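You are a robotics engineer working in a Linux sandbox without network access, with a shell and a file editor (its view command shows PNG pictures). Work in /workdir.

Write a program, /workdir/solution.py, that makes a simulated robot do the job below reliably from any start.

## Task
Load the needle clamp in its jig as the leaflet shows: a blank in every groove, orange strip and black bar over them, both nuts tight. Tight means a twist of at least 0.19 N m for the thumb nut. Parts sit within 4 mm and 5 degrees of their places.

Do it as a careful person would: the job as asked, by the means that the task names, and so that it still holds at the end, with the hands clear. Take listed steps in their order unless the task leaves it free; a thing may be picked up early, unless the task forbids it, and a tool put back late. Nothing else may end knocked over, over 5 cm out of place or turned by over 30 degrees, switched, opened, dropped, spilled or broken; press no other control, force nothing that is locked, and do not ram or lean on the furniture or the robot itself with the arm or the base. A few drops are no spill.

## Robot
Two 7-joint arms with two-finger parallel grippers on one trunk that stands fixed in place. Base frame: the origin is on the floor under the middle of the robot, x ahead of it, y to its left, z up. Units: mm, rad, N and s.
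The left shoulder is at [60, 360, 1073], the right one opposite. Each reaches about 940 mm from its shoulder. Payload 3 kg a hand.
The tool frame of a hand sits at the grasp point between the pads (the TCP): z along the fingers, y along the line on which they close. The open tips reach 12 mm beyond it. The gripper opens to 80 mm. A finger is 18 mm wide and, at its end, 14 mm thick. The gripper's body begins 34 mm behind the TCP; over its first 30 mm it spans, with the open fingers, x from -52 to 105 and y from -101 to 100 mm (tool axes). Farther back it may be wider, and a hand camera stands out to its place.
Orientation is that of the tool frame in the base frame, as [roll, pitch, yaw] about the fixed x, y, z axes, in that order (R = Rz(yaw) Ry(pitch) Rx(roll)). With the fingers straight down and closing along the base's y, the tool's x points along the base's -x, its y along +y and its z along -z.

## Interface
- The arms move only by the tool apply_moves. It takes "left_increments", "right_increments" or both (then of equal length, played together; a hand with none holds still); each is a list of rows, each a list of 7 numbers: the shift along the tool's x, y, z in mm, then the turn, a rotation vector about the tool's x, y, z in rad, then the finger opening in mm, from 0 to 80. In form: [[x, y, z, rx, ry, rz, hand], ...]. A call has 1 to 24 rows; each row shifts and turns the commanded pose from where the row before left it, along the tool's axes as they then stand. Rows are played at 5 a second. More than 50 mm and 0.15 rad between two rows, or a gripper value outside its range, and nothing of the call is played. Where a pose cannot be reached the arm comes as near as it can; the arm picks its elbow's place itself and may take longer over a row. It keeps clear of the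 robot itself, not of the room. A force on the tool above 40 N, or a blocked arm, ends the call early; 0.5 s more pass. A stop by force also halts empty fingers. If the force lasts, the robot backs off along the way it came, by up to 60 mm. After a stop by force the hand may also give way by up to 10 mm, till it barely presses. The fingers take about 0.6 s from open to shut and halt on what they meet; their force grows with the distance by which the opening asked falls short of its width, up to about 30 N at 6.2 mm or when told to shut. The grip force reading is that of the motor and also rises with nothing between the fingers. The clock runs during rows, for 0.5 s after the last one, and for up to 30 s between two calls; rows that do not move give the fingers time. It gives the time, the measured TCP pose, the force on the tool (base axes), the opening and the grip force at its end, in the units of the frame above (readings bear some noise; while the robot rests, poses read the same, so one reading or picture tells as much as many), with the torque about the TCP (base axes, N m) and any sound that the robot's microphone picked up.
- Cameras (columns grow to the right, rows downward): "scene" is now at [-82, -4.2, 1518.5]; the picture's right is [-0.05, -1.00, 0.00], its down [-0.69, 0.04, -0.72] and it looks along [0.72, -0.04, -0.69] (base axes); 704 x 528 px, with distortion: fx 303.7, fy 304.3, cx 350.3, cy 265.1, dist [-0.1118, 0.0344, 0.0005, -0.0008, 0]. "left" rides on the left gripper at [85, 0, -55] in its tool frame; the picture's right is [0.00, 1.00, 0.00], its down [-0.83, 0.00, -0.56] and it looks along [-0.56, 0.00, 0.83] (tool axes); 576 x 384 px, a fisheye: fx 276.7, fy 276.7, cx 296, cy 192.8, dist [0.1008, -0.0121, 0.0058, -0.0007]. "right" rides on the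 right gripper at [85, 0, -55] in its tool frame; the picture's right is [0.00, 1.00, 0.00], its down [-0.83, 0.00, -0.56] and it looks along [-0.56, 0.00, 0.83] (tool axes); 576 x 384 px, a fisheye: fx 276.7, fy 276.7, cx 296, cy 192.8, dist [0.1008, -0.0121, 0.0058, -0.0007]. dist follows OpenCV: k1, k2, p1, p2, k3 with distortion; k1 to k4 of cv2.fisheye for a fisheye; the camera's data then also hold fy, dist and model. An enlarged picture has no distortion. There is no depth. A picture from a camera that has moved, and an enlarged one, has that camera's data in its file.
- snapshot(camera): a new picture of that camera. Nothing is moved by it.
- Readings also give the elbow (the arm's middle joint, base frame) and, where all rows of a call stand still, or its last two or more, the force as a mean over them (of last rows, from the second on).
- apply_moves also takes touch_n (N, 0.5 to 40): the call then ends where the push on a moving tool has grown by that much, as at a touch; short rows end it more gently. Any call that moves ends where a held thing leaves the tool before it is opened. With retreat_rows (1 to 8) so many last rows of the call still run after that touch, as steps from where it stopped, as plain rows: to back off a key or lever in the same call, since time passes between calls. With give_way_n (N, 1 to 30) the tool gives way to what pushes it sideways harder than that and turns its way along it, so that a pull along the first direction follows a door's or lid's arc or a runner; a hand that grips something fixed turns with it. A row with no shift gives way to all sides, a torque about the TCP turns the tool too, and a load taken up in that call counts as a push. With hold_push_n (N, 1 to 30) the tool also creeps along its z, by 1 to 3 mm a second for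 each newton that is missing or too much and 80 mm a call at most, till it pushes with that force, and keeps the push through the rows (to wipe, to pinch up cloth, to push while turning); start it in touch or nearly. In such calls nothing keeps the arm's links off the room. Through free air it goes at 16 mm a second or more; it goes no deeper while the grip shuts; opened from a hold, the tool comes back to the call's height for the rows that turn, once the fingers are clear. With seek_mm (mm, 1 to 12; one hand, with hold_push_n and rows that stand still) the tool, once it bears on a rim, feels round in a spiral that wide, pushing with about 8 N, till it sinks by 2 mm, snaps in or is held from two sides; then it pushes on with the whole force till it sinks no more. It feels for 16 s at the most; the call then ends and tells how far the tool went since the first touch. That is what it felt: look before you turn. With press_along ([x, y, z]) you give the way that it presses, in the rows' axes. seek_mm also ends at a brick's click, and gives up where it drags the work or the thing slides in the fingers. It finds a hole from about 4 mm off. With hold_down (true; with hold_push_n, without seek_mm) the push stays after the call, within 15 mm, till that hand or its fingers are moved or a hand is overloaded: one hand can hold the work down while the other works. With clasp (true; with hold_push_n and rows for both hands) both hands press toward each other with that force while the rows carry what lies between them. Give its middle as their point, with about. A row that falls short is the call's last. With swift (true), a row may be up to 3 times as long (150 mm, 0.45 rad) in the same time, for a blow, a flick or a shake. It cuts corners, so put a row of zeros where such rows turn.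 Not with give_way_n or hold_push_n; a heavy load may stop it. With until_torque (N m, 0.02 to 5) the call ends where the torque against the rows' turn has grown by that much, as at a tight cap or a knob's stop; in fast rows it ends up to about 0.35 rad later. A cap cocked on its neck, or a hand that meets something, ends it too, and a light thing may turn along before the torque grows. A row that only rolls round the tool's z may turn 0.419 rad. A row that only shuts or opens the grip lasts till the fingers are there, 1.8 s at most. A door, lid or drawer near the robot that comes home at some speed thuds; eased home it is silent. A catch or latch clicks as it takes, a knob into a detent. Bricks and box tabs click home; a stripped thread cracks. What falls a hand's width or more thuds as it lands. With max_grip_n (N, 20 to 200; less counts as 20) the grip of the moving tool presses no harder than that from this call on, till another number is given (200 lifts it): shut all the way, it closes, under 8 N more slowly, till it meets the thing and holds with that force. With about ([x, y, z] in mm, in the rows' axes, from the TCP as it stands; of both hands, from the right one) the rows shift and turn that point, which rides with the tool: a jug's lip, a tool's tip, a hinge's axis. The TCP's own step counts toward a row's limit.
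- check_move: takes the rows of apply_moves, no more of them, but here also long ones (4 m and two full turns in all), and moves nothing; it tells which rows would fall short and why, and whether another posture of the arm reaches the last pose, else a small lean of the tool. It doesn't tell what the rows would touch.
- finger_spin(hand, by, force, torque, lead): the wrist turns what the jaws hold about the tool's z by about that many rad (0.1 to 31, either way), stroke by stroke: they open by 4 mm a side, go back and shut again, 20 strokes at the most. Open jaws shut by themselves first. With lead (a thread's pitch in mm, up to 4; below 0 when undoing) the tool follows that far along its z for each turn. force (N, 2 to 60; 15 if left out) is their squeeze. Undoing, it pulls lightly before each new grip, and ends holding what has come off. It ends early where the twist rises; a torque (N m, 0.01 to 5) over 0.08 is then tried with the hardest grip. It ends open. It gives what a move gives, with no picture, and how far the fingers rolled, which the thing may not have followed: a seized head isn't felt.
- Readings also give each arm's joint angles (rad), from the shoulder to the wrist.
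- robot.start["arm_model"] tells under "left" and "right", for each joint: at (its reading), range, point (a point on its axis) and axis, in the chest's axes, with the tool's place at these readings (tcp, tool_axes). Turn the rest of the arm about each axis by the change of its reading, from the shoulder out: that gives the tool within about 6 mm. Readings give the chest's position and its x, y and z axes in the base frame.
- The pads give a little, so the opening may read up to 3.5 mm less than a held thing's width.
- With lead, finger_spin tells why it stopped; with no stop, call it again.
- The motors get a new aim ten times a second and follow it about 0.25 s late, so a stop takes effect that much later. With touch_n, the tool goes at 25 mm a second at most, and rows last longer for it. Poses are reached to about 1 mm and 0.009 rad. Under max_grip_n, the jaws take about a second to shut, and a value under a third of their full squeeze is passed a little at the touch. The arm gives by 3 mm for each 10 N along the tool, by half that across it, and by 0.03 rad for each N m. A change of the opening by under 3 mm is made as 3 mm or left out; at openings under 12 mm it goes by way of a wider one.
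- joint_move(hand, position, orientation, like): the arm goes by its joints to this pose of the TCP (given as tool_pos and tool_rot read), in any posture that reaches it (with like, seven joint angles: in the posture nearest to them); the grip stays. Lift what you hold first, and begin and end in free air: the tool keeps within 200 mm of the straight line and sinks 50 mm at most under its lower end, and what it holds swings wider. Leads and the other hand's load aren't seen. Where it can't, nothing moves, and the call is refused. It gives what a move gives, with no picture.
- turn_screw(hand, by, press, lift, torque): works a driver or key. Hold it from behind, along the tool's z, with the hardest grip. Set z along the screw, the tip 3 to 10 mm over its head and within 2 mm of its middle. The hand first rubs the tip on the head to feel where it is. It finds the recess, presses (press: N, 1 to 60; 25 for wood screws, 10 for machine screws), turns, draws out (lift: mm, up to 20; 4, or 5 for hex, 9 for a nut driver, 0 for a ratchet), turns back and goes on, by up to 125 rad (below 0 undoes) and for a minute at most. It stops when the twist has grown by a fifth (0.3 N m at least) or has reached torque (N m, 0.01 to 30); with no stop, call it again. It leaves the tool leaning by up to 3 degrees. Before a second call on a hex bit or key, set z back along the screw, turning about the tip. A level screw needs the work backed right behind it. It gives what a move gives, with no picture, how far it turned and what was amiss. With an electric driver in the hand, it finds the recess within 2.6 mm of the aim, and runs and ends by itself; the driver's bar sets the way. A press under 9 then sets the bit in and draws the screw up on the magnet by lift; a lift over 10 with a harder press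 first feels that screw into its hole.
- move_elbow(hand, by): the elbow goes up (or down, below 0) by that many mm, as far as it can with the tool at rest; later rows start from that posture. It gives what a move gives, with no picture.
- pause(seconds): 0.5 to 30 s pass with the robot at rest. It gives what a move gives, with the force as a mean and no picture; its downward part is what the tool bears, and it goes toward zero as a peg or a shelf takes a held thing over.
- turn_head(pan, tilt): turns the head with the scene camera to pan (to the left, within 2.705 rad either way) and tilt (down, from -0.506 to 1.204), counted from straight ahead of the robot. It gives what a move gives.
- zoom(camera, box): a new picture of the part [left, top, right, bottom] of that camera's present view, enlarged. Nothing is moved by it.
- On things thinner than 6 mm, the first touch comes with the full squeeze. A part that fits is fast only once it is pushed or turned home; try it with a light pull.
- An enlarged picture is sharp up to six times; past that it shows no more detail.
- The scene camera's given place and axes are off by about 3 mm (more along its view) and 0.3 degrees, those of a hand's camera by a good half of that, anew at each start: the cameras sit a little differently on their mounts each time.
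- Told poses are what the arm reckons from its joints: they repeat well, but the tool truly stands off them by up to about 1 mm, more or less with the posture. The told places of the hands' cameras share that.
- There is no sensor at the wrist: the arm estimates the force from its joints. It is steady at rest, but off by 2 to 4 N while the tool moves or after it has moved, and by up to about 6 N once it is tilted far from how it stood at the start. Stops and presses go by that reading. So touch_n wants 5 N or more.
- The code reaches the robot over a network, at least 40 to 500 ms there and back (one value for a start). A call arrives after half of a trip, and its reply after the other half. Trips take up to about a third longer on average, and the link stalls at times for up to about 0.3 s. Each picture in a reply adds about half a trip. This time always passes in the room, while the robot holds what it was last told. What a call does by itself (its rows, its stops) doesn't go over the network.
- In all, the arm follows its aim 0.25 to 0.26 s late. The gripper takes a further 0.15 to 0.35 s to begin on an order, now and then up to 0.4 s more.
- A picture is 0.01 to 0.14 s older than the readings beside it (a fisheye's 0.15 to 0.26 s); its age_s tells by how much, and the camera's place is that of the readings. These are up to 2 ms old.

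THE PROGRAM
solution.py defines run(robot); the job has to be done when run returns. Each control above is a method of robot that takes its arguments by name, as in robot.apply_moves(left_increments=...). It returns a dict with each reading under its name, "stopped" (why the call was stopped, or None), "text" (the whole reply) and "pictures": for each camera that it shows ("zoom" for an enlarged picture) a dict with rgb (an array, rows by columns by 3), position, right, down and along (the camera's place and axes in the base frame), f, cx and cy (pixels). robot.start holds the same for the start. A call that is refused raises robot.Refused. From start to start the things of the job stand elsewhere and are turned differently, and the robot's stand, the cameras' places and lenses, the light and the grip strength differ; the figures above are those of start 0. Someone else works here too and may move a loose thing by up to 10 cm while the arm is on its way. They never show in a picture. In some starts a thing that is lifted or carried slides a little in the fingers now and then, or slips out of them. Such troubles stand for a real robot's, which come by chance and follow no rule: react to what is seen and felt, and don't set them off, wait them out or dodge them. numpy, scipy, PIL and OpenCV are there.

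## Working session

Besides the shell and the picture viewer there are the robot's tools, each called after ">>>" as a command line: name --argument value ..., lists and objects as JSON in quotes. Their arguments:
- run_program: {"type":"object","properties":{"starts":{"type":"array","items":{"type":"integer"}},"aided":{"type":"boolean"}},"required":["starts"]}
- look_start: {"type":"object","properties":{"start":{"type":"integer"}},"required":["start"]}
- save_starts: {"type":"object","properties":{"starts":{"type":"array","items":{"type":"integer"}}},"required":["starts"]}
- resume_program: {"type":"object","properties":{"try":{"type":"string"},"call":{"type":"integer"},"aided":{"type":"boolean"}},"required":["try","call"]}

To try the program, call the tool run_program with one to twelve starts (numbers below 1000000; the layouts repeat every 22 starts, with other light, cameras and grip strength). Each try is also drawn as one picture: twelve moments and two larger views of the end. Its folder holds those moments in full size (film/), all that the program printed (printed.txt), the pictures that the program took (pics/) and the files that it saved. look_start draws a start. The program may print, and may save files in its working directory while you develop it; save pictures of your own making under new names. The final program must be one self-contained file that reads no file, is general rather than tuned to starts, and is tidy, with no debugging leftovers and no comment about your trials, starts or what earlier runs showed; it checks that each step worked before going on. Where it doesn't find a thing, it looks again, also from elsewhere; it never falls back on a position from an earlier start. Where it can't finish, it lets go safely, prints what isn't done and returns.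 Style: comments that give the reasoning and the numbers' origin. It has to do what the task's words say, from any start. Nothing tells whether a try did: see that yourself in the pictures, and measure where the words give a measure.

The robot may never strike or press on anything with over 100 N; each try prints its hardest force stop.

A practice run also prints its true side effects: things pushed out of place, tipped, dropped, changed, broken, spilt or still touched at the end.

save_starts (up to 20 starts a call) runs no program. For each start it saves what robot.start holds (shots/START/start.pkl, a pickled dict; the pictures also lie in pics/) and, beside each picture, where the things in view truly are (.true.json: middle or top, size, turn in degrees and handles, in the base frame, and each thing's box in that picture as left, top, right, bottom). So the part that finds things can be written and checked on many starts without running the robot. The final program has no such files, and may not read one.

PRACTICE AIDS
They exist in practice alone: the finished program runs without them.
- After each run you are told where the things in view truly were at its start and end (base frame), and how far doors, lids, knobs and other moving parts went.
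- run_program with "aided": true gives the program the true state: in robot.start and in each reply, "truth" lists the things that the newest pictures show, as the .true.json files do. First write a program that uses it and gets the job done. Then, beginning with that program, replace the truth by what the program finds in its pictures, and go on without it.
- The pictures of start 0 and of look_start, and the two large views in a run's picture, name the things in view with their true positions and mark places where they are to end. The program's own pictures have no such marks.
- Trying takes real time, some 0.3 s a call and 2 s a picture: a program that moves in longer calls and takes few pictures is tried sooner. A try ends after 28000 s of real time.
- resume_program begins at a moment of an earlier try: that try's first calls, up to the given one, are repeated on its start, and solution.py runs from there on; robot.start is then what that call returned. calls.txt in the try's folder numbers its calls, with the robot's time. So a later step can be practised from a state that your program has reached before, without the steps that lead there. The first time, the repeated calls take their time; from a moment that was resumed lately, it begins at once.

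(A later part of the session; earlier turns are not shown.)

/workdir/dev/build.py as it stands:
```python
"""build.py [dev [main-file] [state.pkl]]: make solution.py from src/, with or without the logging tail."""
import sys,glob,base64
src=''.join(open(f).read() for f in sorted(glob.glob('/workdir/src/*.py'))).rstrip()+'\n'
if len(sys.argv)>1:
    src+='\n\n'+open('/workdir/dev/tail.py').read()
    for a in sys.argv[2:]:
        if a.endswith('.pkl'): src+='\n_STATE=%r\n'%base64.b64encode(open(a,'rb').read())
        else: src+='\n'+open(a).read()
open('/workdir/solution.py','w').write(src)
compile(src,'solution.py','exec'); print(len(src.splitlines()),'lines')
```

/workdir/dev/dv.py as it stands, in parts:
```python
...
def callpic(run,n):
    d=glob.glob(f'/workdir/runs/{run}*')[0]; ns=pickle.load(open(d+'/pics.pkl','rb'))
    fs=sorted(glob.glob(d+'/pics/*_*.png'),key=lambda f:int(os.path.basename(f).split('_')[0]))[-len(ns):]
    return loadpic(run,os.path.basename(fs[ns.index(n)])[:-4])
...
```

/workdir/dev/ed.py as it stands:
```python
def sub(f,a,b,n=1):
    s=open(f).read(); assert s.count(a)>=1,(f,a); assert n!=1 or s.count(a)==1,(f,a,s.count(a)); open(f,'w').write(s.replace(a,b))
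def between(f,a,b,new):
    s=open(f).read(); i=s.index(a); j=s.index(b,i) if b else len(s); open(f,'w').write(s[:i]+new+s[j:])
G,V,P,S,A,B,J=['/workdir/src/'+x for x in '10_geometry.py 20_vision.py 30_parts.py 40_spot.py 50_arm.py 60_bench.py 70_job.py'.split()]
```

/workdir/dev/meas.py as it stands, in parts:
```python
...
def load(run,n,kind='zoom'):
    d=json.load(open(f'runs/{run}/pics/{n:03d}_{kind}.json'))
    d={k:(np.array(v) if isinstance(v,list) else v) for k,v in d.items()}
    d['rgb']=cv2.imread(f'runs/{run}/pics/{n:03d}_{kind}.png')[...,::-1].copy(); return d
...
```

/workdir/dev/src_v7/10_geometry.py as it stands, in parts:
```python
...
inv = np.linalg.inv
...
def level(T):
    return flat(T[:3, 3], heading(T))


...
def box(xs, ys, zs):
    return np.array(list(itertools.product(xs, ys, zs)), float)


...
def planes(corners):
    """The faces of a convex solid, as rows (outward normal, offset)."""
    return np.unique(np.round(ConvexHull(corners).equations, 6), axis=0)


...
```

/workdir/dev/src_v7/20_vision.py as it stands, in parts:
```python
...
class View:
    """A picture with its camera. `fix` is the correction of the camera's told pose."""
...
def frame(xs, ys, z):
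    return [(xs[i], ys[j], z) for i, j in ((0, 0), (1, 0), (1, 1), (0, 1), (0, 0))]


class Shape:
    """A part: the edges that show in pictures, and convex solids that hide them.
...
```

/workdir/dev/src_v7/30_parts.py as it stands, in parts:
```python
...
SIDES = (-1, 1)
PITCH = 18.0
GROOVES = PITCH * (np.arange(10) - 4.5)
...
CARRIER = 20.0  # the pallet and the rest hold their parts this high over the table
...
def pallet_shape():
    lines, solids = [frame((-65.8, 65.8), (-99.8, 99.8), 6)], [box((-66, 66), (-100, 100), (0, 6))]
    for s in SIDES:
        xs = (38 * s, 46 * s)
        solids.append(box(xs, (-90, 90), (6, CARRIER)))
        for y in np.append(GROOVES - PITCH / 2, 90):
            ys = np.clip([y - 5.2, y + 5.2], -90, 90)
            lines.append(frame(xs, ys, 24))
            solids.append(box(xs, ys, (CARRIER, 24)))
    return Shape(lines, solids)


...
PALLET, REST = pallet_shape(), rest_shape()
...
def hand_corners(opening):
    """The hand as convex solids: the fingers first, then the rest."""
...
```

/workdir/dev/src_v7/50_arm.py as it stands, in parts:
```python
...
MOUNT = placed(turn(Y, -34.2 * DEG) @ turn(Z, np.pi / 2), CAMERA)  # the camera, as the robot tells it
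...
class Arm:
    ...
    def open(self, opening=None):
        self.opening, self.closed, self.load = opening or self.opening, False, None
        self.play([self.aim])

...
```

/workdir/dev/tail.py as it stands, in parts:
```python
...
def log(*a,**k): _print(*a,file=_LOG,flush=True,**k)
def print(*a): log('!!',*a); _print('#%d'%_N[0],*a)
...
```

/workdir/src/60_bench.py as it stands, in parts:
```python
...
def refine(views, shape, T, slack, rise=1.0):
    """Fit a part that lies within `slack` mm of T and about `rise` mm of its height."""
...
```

View /workdir/pics/m.png

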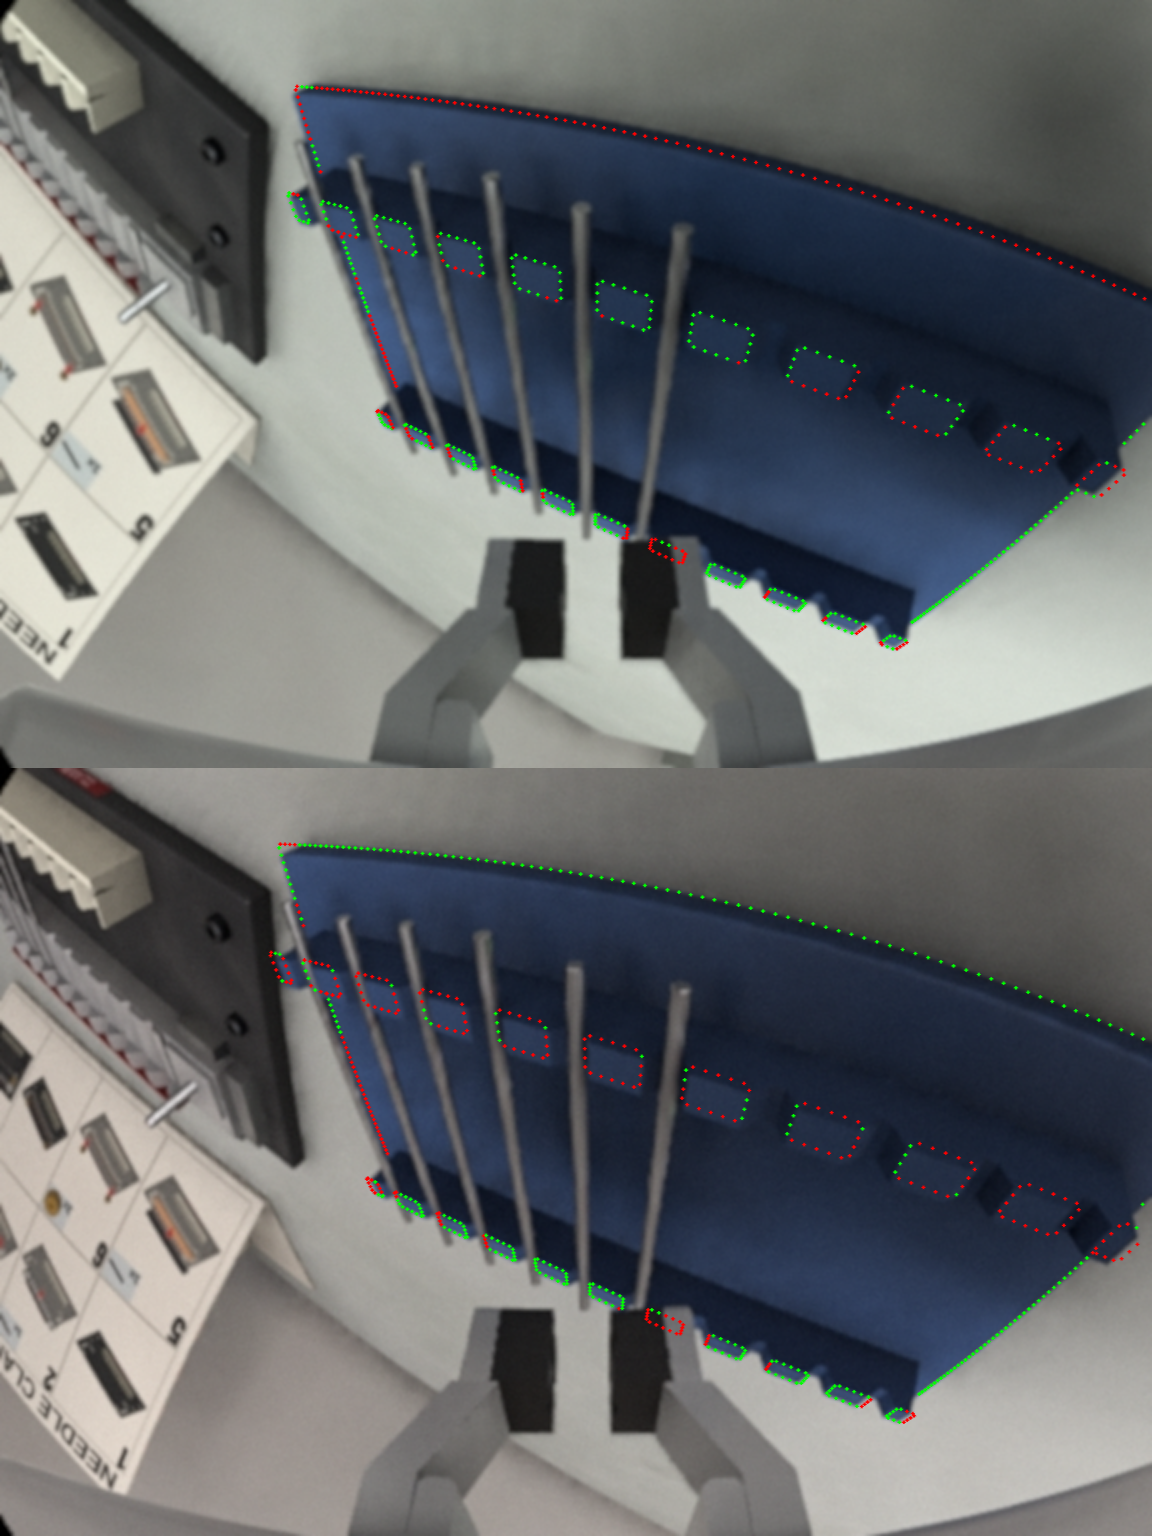

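```bash
cd /workdir; cat > /tmp/a.py <<'E'
exec(open('dev/dv.py').read())
def mk(bottom,half=(65.8,99.8),slot=5.2,xs0=(38,46),top=24):
    lines, solids = [frame((-half[0], half[0]), (-half[1], half[1]), z) for z in ((0.15,6) if bottom else (6,))], [box((-66, 66), (-100, 100), (0, 6))]
    for s in SIDES:
        xs = (xs0[0] * s, xs0[1] * s)
        solids.append(box(xs, (-90, 90), (6, CARRIER)))
        for y in np.append(GROOVES - PITCH / 2, 90):
            ys = np.clip([y - slot, y + slot], -90, 90)
            lines.append(frame(xs, ys, top))
            solids.append(box(xs, ys, (CARRIER, top)))
    return Shape(lines, solids)
models=[mk(0),mk(1,(66,100))]
for run in sys.argv[1:]:
    d=glob.glob(f'/workdir/runs/{run}*')[0]; F=pickle.load(open(d+'/fits.pkl','rb'))
    c=[f for f in F if f[1]=='PALLET' and f[0][0][0]>30][:10]
    out=[[] for m in models]; ps=[[] for m in models]
    for vs,nm,T,q in c:
        v=View(callpic(run,vs[0][0]),vs[0][1]); hand=v.T@inv(MOUNT@vs[0][1]); v.screens.append((hand,[planes(c) for c in hand_corners(10)[:8]]))
        for o,p,m in zip(out,ps,models):
            T1,s=refine([v],m,level(T),8,rise=2.5); o.append(s); p.append(T1[:3,3])
    for o,p in zip(out,ps): print(run,np.array(o),np.mean(p,0),np.std(p,0),flush=True)
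E
(python /tmp/a.py 033_start113 035_start161 035_start156 > /tmp/o1 &  python /tmp/a.py 034_start135 034_start140 035_start160 > /tmp/o2; wait); cat /tmp/o1 /tmp/o2
```

```text
033_start113 [0.69 0.69 0.68 0.68 0.61 0.63 0.69 0.68 0.85 0.71] [674.21 231.8  739.94] [0.79 0.91 0.55]
033_start113 [0.83 0.79 0.76 0.74 0.72 0.74 0.66 0.85 0.84 0.79] [676.1  232.99 738.87] [0.82 0.55 0.67]
035_start161 [0.86 0.69 0.69 0.68 0.58 0.71 0.68 0.68 0.68 0.86] [698.18 228.99 740.08] [1.04 0.54 0.56]
035_start161 [0.89 0.85 0.78 0.78 0.77 0.83 0.87 0.85 0.83 0.84] [700.07 229.83 739.07] [0.18 0.44 0.15]
035_start156 [0.74 0.7  0.68 0.68 0.62 0.71 0.65 0.66 0.92 0.73] [801.7  236.89 740.65] [1.01 0.33 0.45]
035_start156 [0.89 0.82 0.8  0.83 0.81 0.85 0.84 0.9  0.92 0.83] [803.84 236.9  739.57] [0.3  0.27 0.21]
034_start135 [0.82 0.71 0.67 0.69 0.67 0.69 0.72 0.86 0.9  0.91] [675.23 231.04 739.71] [1.22 0.67 0.74]
034_start135 [0.85 0.84 0.76 0.81 0.75 0.85 0.73 0.85 0.88 0.88] [676.41 231.76 739.05] [0.38 0.19 0.39]
034_start140 [0.72 0.71 0.69 0.69 0.65 0.71 0.66 0.67 0.71 0.76] [671.95 235.74 740.87] [0.51 0.34 0.37]
034_start140 [0.93 0.89 0.83 0.83 0.82 0.84 0.86 0.92 0.95 0.88] [674.5  235.51 739.65] [0.11 0.26 0.31]
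035_start160 [0.73 0.7  0.68 0.67 0.57 0.7  0.65 0.88 0.9  0.79] [777.77 274.59 739.96] [1.31 0.47 0.51]
035_start160 [0.89 0.81 0.78 0.77 0.8  0.84 0.84 0.87 0.88 0.89] [779.82 273.98 738.88] [0.27 0.55 0.2 ]
```

```bash
cd /workdir; ls shots; python - <<'E'
import json,glob
for s in (3,7,2,8,6):
    for f in glob.glob(f'/workdir/shots/{s}/pics/*scene*.true.json')[:1]:
        t=json.load(open(f)); t=t['things'] if isinstance(t,dict) else t
        for x in t:
            if 'pallet' in x['name'] or 'jig' in x['name']: print(s,{k:v for k,v in x.items() if k!='box'})
E
grep -h "fit shape \[[1-9]" runs/035_start156/log.txt | sed -n 4,10p | cut -c1-90;  grep -h "fit shape \[[1-9]" runs/035_start160/log.txt | sed -n 4,10p | cut -c1-90
```

```text
0
1
10
11
2
3
4
5
6
7
8
9
3 {'name': 'blank pallet', 'centre': [676.0, 233.0, 752.0], 'size': [200.0, 132.0, 24.0], 'yaw': -58.0, 'tilt': 0, 'foot_top_z': [740.0, 764.0]}
7 {'name': 'blank pallet', 'centre': [700.0, 231.0, 752.0], 'size': [200.0, 132.0, 24.0], 'yaw': -67.0, 'tilt': 0, 'foot_top_z': [740.0, 764.0]}
8 {'name': 'blank pallet', 'centre': [673.0, 236.0, 752.0], 'size': [200.0, 132.0, 24.0], 'yaw': -94.0, 'tilt': 0, 'foot_top_z': [740.0, 764.0]}
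6 {'name': 'blank pallet', 'centre': [778.0, 273.0, 752.0], 'size': [200.0, 132.0, 24.0], 'yaw': -107.0, 'tilt': 0, 'foot_top_z': [740.0, 764.0]}
   fit shape [113] [817.41 -50.16 749.01] [ 0.14  0.4  -0.3 ] q0.87 moved [-0.2   0.02 -0.
   fit shape [121] [817.71 -49.77 749.53] [-0.01  0.27 -0.32] q0.88 moved [-0.2  -0.11 -0.
   fit shape [126] [817.41 -50.02 749.09] [ 0.06  0.28 -0.36] q0.85 moved [ 0.21 -0.25 -0.
   fit shape [134] [817.37 -50.   749.7 ] [-0.06  0.25 -0.37] q0.86 moved [-0.54  0.02  0.
   fit shape [139] [817.29 -49.93 749.31] [-0.01  0.27 -0.36] q0.84 moved [-0.09  0.06 -0.
   fit shape [147] [817.2  -49.82 749.31] [-0.04  0.31 -0.32] q0.84 moved [-0.08  0.11 -0.
   fit shape [152] [817.38 -49.83 749.29] [-0.08  0.32 -0.36] q0.84 moved [-0.32 -0.01 -0.
   fit shape [108] [817.62 -50.22 749.17] [ 0.27  0.03 -0.2 ] q0.88 moved [-0.07 -0.28  0.
   fit shape [116] [817.16 -49.9  748.33] [ 0.19 -0.06 -0.2 ] q0.89 moved [ 0.53  0.31 -0.
   fit shape [121] [817.38 -50.45 749.19] [ 0.23  0.05 -0.19] q0.86 moved [ 0.22 -0.05 -0.
   fit shape [129] [817.38 -49.94 748.89] [ 0.16 -0.05 -0.2 ] q0.87 moved [ 0.    0.01 -0.
   fit shape [134] [817.02 -49.88 748.73] [ 0.17 -0.   -0.19] q0.87 moved [ 0.14  0.06 -0.
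   fit shape [142] [817.2  -50.03 748.73] [ 0.18  0.02 -0.15] q0.85 moved [ 0.18 -0.15 -0.
   fit shape [147] [817.72 -50.53 749.32] [ 0.09  0.05 -0.18] q0.84 moved [-0.48 -0.    0.
```

```bash
cd /workdir; cat > /tmp/a.py <<'E'
exec(open('dev/dv.py').read())
old=PALLET
def mkp():
    m=pallet_shape(); lines=[frame((-66,66),(-100,100),z) for z in (0.15,6)]
    for s in SIDES:
        for y in np.append(GROOVES - PITCH / 2, 90):
            lines.append(frame((38*s,46*s), np.clip([y - 5.2, y + 5.2], -90, 90), 24))
    return Shape(lines,m.corners)
def mkr():
    rails = [((-55, 55), (70 * s, 80 * s)) for s in SIDES]
    return Shape([frame((-60, 60), (-90, 90), z) for z in (0.15,6)] + [frame(*rail, CARRIER) for rail in rails], REST.corners)
M={'PALLET':(PALLET,mkp()),'REST':(REST,mkr())}
for run in sys.argv[1:]:
    d=glob.glob(f'/workdir/runs/{run}*')[0]; F=pickle.load(open(d+'/fits.pkl','rb'))
    for name in M:
        c=[f for f in F if f[1]==name and f[0][0][0]<30]
        if not c: print(run,name,'none'); continue
        vs,nm,T,q=max(c,key=lambda f:f[3]); v=View(callpic(run,vs[0][0]),vs[0][1])
        if name=='REST':
            for k in ('STRIP','BAR'):
                b=max([f for f in F if f[1]==k and f[0][0][0]<30],key=lambda f:f[3]); v.screens.append((b[2],globals()[k].solids))
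        print(run,name,'%.2f'%q,*['%s %.2f'%(T1[:3,3],s) for m in M[name] for T1,s in [refine([v],m,level(T),4,rise=0)]],flush=True)
E
(python /tmp/a.py 035_start15{4,5,6,7,8,9} > /tmp/o1 &  python /tmp/a.py 035_start16{0,1,2,3,4,5} > /tmp/o2; wait); cat /tmp/o1 /tmp/o2
```

```text
035_start154 PALLET 0.81 [708.51 226.83 740.2 ] 0.81 [708.55 226.77 740.2 ] 0.78
035_start154 REST 0.89 [ 771.97 -383.5   740.2 ] 0.89 [ 771.97 -383.5   740.2 ] 0.64
035_start155 PALLET 0.89 [710.23 266.65 739.86] 0.89 [710.07 266.58 739.86] 0.89
035_start155 REST 0.89 [ 744.1  -316.65  739.86] 0.90 [ 749.18 -316.22  739.86] 0.92
035_start156 PALLET 0.76 [801.54 236.05 739.96] 0.76 [801.63 236.09 739.96] 0.81
035_start156 REST none
035_start157 PALLET 0.85 [675.69 235.3  740.16] 0.85 [675.77 235.29 740.16] 0.86
035_start157 REST 0.72 [ 751.16 -358.39  740.16] 0.68 [ 756.46 -358.54  740.16] 0.75
035_start158 PALLET 0.91 [742.39 278.56 739.95] 0.90 [742.35 278.54 739.95] 0.80
035_start158 REST 0.80 [ 763.72 -353.65  739.95] 0.81 [ 769.12 -353.26  739.95] 0.59
035_start159 PALLET 0.90 [685.51 245.8  741.4 ] 0.89 [685.51 245.79 741.4 ] 0.92
035_start159 REST 0.82 [ 762.33 -350.06  741.4 ] 0.82 [ 767.46 -348.96  741.4 ] 0.61
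035_start160 PALLET 0.74 [782.14 272.55 739.18] 0.76 [781.96 272.53 739.18] 0.76
035_start160 REST 0.82 [ 781.13 -336.93  739.18] 0.82 [ 781.13 -336.93  739.18] 0.59
035_start161 PALLET 0.89 [701.05 229.49 738.99] 0.89 [700.99 229.48 738.99] 0.93
035_start161 REST 0.83 [ 774.5  -350.73  738.99] 0.83 [ 774.5  -350.73  738.99] 0.60
035_start162 PALLET 0.70 [675.59 233.84 739.12] 0.70 [675.3  233.87 739.11] 0.82
035_start162 REST none
035_start163 PALLET 0.78 [695.62 230.94 739.98] 0.78 [695.42 230.95 739.97] 0.91
035_start163 REST 0.81 [ 768.96 -357.58  739.96] 0.81 [ 774.51 -357.67  739.96] 0.75
035_start164 PALLET 0.82 [779.56 294.14 740.48] 0.78 [779.61 294.13 740.48] 0.82
035_start164 REST 0.85 [ 766.33 -380.68  740.47] 0.85 [ 766.35 -380.68  740.47] 0.62
035_start165 PALLET 0.76 [754.88 244.96 739.77] 0.76 [755.05 244.94 739.77] 0.79
035_start165 REST 0.81 [ 759.04 -392.85  739.77] 0.82 [ 763.81 -391.55  739.77] 0.67
```

```bash
cd /workdir; cat > /tmp/b.py <<'E'
import re,glob,pickle,numpy as np,collections
# the best share of each picture, by shape, in runs without mishaps
for r in sorted(glob.glob('runs/035_start*')):
    F=pickle.load(open(r+'/fits.pkl','rb')); best=collections.defaultdict(dict)
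    for vs,nm,T,q in F:
        n=vs[0][0]
        best[nm][n]=max(best[nm].get(n,0),q)
    print(r[-3:],*['%s %s'%(nm,' '.join('%.2f'%x for x in sorted(b.values())[:4])) +' |' for nm,b in best.items() if nm in('JAW','STRIP','BAR','NUT','BLANK')])
E
python /tmp/b.py; grep -h Mishap runs/035_start16[13]/printed.txt | cut -c1-150
```

```text
154 JAW 0.82 0.85 0.90 0.94 | STRIP 0.84 0.97 0.98 0.98 | BAR 0.10 0.10 0.68 0.69 | NUT 0.84 0.88 0.88 0.89 | BLANK 0.80 0.81 0.82 0.83 |
155 JAW 0.79 0.82 0.93 0.93 | STRIP 0.83 0.86 | BAR 0.10 0.10 0.71 0.73 | NUT 0.85 0.88 0.92 0.92 | BLANK 0.00 0.00 0.00 0.00 |
156 JAW 0.86 0.89 0.92 0.95 | STRIP 0.83 0.93 0.94 0.94 | BAR 0.10 0.10 0.10 0.13 | NUT 0.79 0.86 0.88 0.88 | BLANK 0.79 0.82 0.82 0.83 |
157 JAW 0.77 0.83 0.92 0.94 | STRIP 0.83 0.87 0.91 0.91 | BAR 0.10 0.10 0.10 0.10 | NUT 0.72 0.73 0.81 0.82 | BLANK 0.68 0.77 0.80 0.82 |
158 JAW 0.82 0.91 0.93 0.97 | STRIP 0.86 0.91 0.97 0.98 | BAR 0.08 0.10 0.10 0.12 | NUT 0.82 0.86 0.86 0.87 | BLANK 0.77 0.84 0.85 0.87 |
159 JAW 0.84 0.89 0.92 0.96 | STRIP 0.79 0.85 0.86 0.88 | BAR 0.34 0.78 0.79 0.80 | NUT 0.87 0.88 0.89 0.89 | BLANK 0.73 0.80 0.80 0.83 |
160 JAW 0.87 0.88 0.90 0.94 | STRIP 0.92 0.93 0.93 0.93 | BAR 0.08 0.09 0.10 0.10 | NUT 0.79 0.87 0.87 0.89 | BLANK 0.81 0.85 0.88 0.88 |
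161 JAW 0.06 0.55 0.87 0.88 | STRIP 0.86 0.90 0.92 0.92 | BAR 0.67 0.73 0.74 0.75 | NUT 0.85 0.86 0.86 0.86 | BLANK 0.62 0.80 0.82 0.84 |
162 JAW 0.74 0.84 0.89 0.93 | STRIP 0.82 0.91 0.91 0.93 | BAR 0.10 0.10 0.10 0.10 | NUT 0.76 0.78 0.87 0.87 | BLANK 0.82 0.83 0.84 0.85 |
163 JAW 0.83 0.88 0.91 0.92 | STRIP 0.77 0.82 0.82 0.83 | BAR 0.10 0.10 0.10 0.10 | NUT 0.81 0.84 0.86 0.86 | BLANK 0.79 0.80 0.83 0.84 |
164 JAW 0.86 0.90 0.94 0.95 | STRIP 0.90 0.90 0.90 0.93 | BAR 0.13 0.77 0.78 0.78 | NUT 0.84 0.85 0.86 0.87 | BLANK 0.81 0.82 0.85 0.88 |
165 JAW 0.87 0.88 0.90 0.96 | STRIP 0.79 0.82 0.82 0.94 | BAR 0.10 0.10 0.12 0.13 | NUT 0.80 0.87 0.87 0.88 | BLANK 0.78 0.83 0.86 0.87 |
#60 Mishap: the right hand didn't get where it was sent (stopped in row 4 (right hand): the held thing left the tool; the commanded pose is now the me
#61 Mishap: the jaw slipped out of the right hand.
#92 Mishap: the blank met something on its way into the groove.
```

```bash
cd /workdir; cat > /tmp/e.py <<'E'
exec(open('dev/ed.py').read())
sub(P,"""    lines, solids = [frame((-65.8, 65.8), (-99.8, 99.8), 6)], [box((-66, 66), (-100, 100), (0, 6))]
""","""    lines, solids = [frame((-66, 66), (-100, 100), z) for z in (0.15, 6)], [box((-66, 66), (-100, 100), (0, 6))]
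""")
E
python /tmp/e.py
cat > /tmp/b.py <<'E'
import re,glob,pickle,numpy as np,collections
for r in sorted(glob.glob('runs/03[45]_start*')):
    F=pickle.load(open(r+'/fits.pkl','rb')); best={}
    for vs,nm,T,q in F:
        n=vs[0][0]
        if nm=='BAR': best[n]=max(best.get(n,0),q)
    L=open(r+'/log.txt').read()
    print(r[5:8],r[-3:],' '.join('%d:%.2f'%x for x in best.items()), '| found:',[(m[0],m[1][0]) for m in re.findall(r"find_in \('(bar|rest)', \d+, (True|False)",L)])
E
python /tmp/b.py | cut -c1-330
```

```text
034 110 18:0.69 19:0.69 20:0.10 21:0.71 26:0.69 27:0.74 28:0.21 29:0.72 58:0.77 297:0.10 301:0.36 304:0.80 305:0.85 311:0.79 317:0.91 319:0.93 326:0.73 | found: [('bar', 'T'), ('rest', 'T'), ('bar', 'T'), ('bar', 'T'), ('bar', 'T'), ('rest', 'T')]
034 121 18:0.80 19:0.80 20:0.10 21:0.79 26:0.80 27:0.79 28:0.10 29:0.75 230:0.92 236:0.96 238:0.92 245:0.88 | found: [('bar', 'T'), ('rest', 'T'), ('bar', 'T')]
034 133 18:0.78 19:0.16 20:0.79 21:0.16 22:0.27 23:0.80 24:0.13 29:0.82 30:0.13 31:0.84 254:0.92 260:0.96 262:0.97 264:0.97 271:0.84 | found: [('bar', 'T'), ('rest', 'T'), ('bar', 'T')]
034 135 18:0.82 19:0.12 20:0.17 21:0.82 22:0.17 23:0.10 24:0.79 25:0.19 26:0.14 31:0.78 252:0.97 258:0.98 260:0.97 267:0.87 | found: [('bar', 'T'), ('rest', 'T'), ('bar', 'T')]
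034 138 18:0.71 19:0.10 20:0.71 21:0.09 22:0.70 23:0.10 28:0.73 29:0.12 30:0.71 31:0.10 32:0.72 33:0.19 253:0.86 259:0.92 261:0.90 268:0.83 | found: [('bar', 'T'), ('rest', 'T'), ('bar', 'T')]
034 140 18:0.68 19:0.07 20:0.68 21:0.07 22:0.16 23:0.68 24:0.09 29:0.70 30:0.06 31:0.70 32:0.06 33:0.10 34:0.70 35:0.10 255:0.90 261:0.97 263:0.95 270:0.76 | found: [('bar', 'T'), ('rest', 'T'), ('bar', 'T')]
034 142 18:0.78 19:0.10 20:0.82 21:0.10 22:0.10 23:0.81 24:0.10 29:0.80 240:0.98 246:0.99 248:0.98 255:0.86 | found: [('bar', 'T'), ('rest', 'T'), ('bar', 'T')]
034 t97 18:0.73 19:0.10 20:0.73 21:0.10 22:0.73 23:0.10 28:0.73 29:0.08 30:0.72 31:0.10 32:0.74 33:0.10 255:0.94 265:0.40 268:0.43 269:0.89 272:0.71 273:0.67 274:0.10 275:0.67 276:0.59 277:0.67 278:0.13 279:0.47 282:0.77 288:0.97 290:0.94 292:0.94 294:0.95 301:0.72 | found: [('bar', 'T'), ('rest', 'T'), ('bar', 'T'), ('bar', 'T'
035 154 18:0.68 19:0.73 20:0.10 21:0.69 26:0.72 27:0.73 28:0.10 29:0.72 231:0.85 237:0.99 239:0.95 246:0.80 | found: [('bar', 'T'), ('rest', 'T'), ('bar', 'T')]
035 155 18:0.73 19:0.74 20:0.10 21:0.71 26:0.73 27:0.74 28:0.10 29:0.73 | found: [('bar', 'T'), ('rest', 'T'), ('bar', 'T')]
035 156 24:0.69 25:0.15 26:0.58 27:0.10 28:0.16 29:0.71 30:0.10 35:0.72 36:0.13 37:0.46 38:0.10 39:0.31 40:0.75 41:0.13 247:0.65 253:0.94 255:0.96 262:0.80 | found: [('bar', 'T'), ('rest', 'T'), ('bar', 'T')]
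035 157 18:0.70 19:0.10 20:0.73 21:0.10 22:0.72 33:0.72 34:0.10 35:0.71 36:0.10 37:0.74 232:0.86 238:0.93 240:0.95 247:0.68 | found: [('bar', 'T'), ('rest', 'T'), ('bar', 'T')]
035 158 18:0.79 19:0.10 20:0.80 21:0.12 22:0.08 23:0.81 24:0.10 29:0.78 232:0.96 238:0.96 240:0.95 247:0.88 | found: [('bar', 'T'), ('rest', 'T'), ('bar', 'T')]
035 159 18:0.79 19:0.83 20:0.34 21:0.83 26:0.80 234:0.97 240:0.95 242:0.99 249:0.78 | found: [('bar', 'T'), ('rest', 'T'), ('bar', 'T')]
035 160 21:0.74 22:0.08 23:0.75 24:0.10 25:0.70 26:0.10 31:0.72 32:0.09 33:0.72 34:0.13 35:0.70 36:0.10 244:0.89 250:0.96 252:0.96 259:0.78 | found: [('bar', 'T'), ('rest', 'T'), ('bar', 'T')]
035 161 18:0.76 19:0.75 20:0.76 25:0.75 26:0.73 27:0.74 253:0.98 259:0.95 261:0.94 268:0.67 | found: [('bar', 'T'), ('rest', 'T'), ('bar', 'T')]
035 162 20:0.74 21:0.10 22:0.10 23:0.73 24:0.10 25:0.11 26:0.74 27:0.10 28:0.10 33:0.75 238:0.85 244:0.94 246:0.95 253:0.79 | found: [('bar', 'T'), ('rest', 'T'), ('bar', 'T')]
035 163 20:0.69 21:0.14 22:0.69 23:0.10 24:0.68 25:0.12 30:0.69 31:0.10 32:0.69 33:0.10 34:0.71 35:0.10 258:0.90 264:0.97 266:0.93 273:0.75 | found: [('bar', 'T'), ('rest', 'T'), ('bar', 'T')]
035 164 17:0.77 18:0.79 19:0.13 20:0.78 25:0.78 232:0.88 238:0.95 240:0.97 247:0.82 | found: [('bar', 'T'), ('rest', 'T'), ('bar', 'T')]
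035 165 18:0.85 19:0.10 20:0.83 21:0.12 22:0.10 23:0.85 24:0.13 29:0.83 233:0.96 239:0.94 241:0.96 243:0.96 245:0.96 252:0.73 | found: [('bar', 'T'), ('rest', 'T'), ('bar', 'T')]
```

```bash
cd /workdir; python dev/build.py dev; awk 'length>120' src/*.py
```

```text
2062 lines
```

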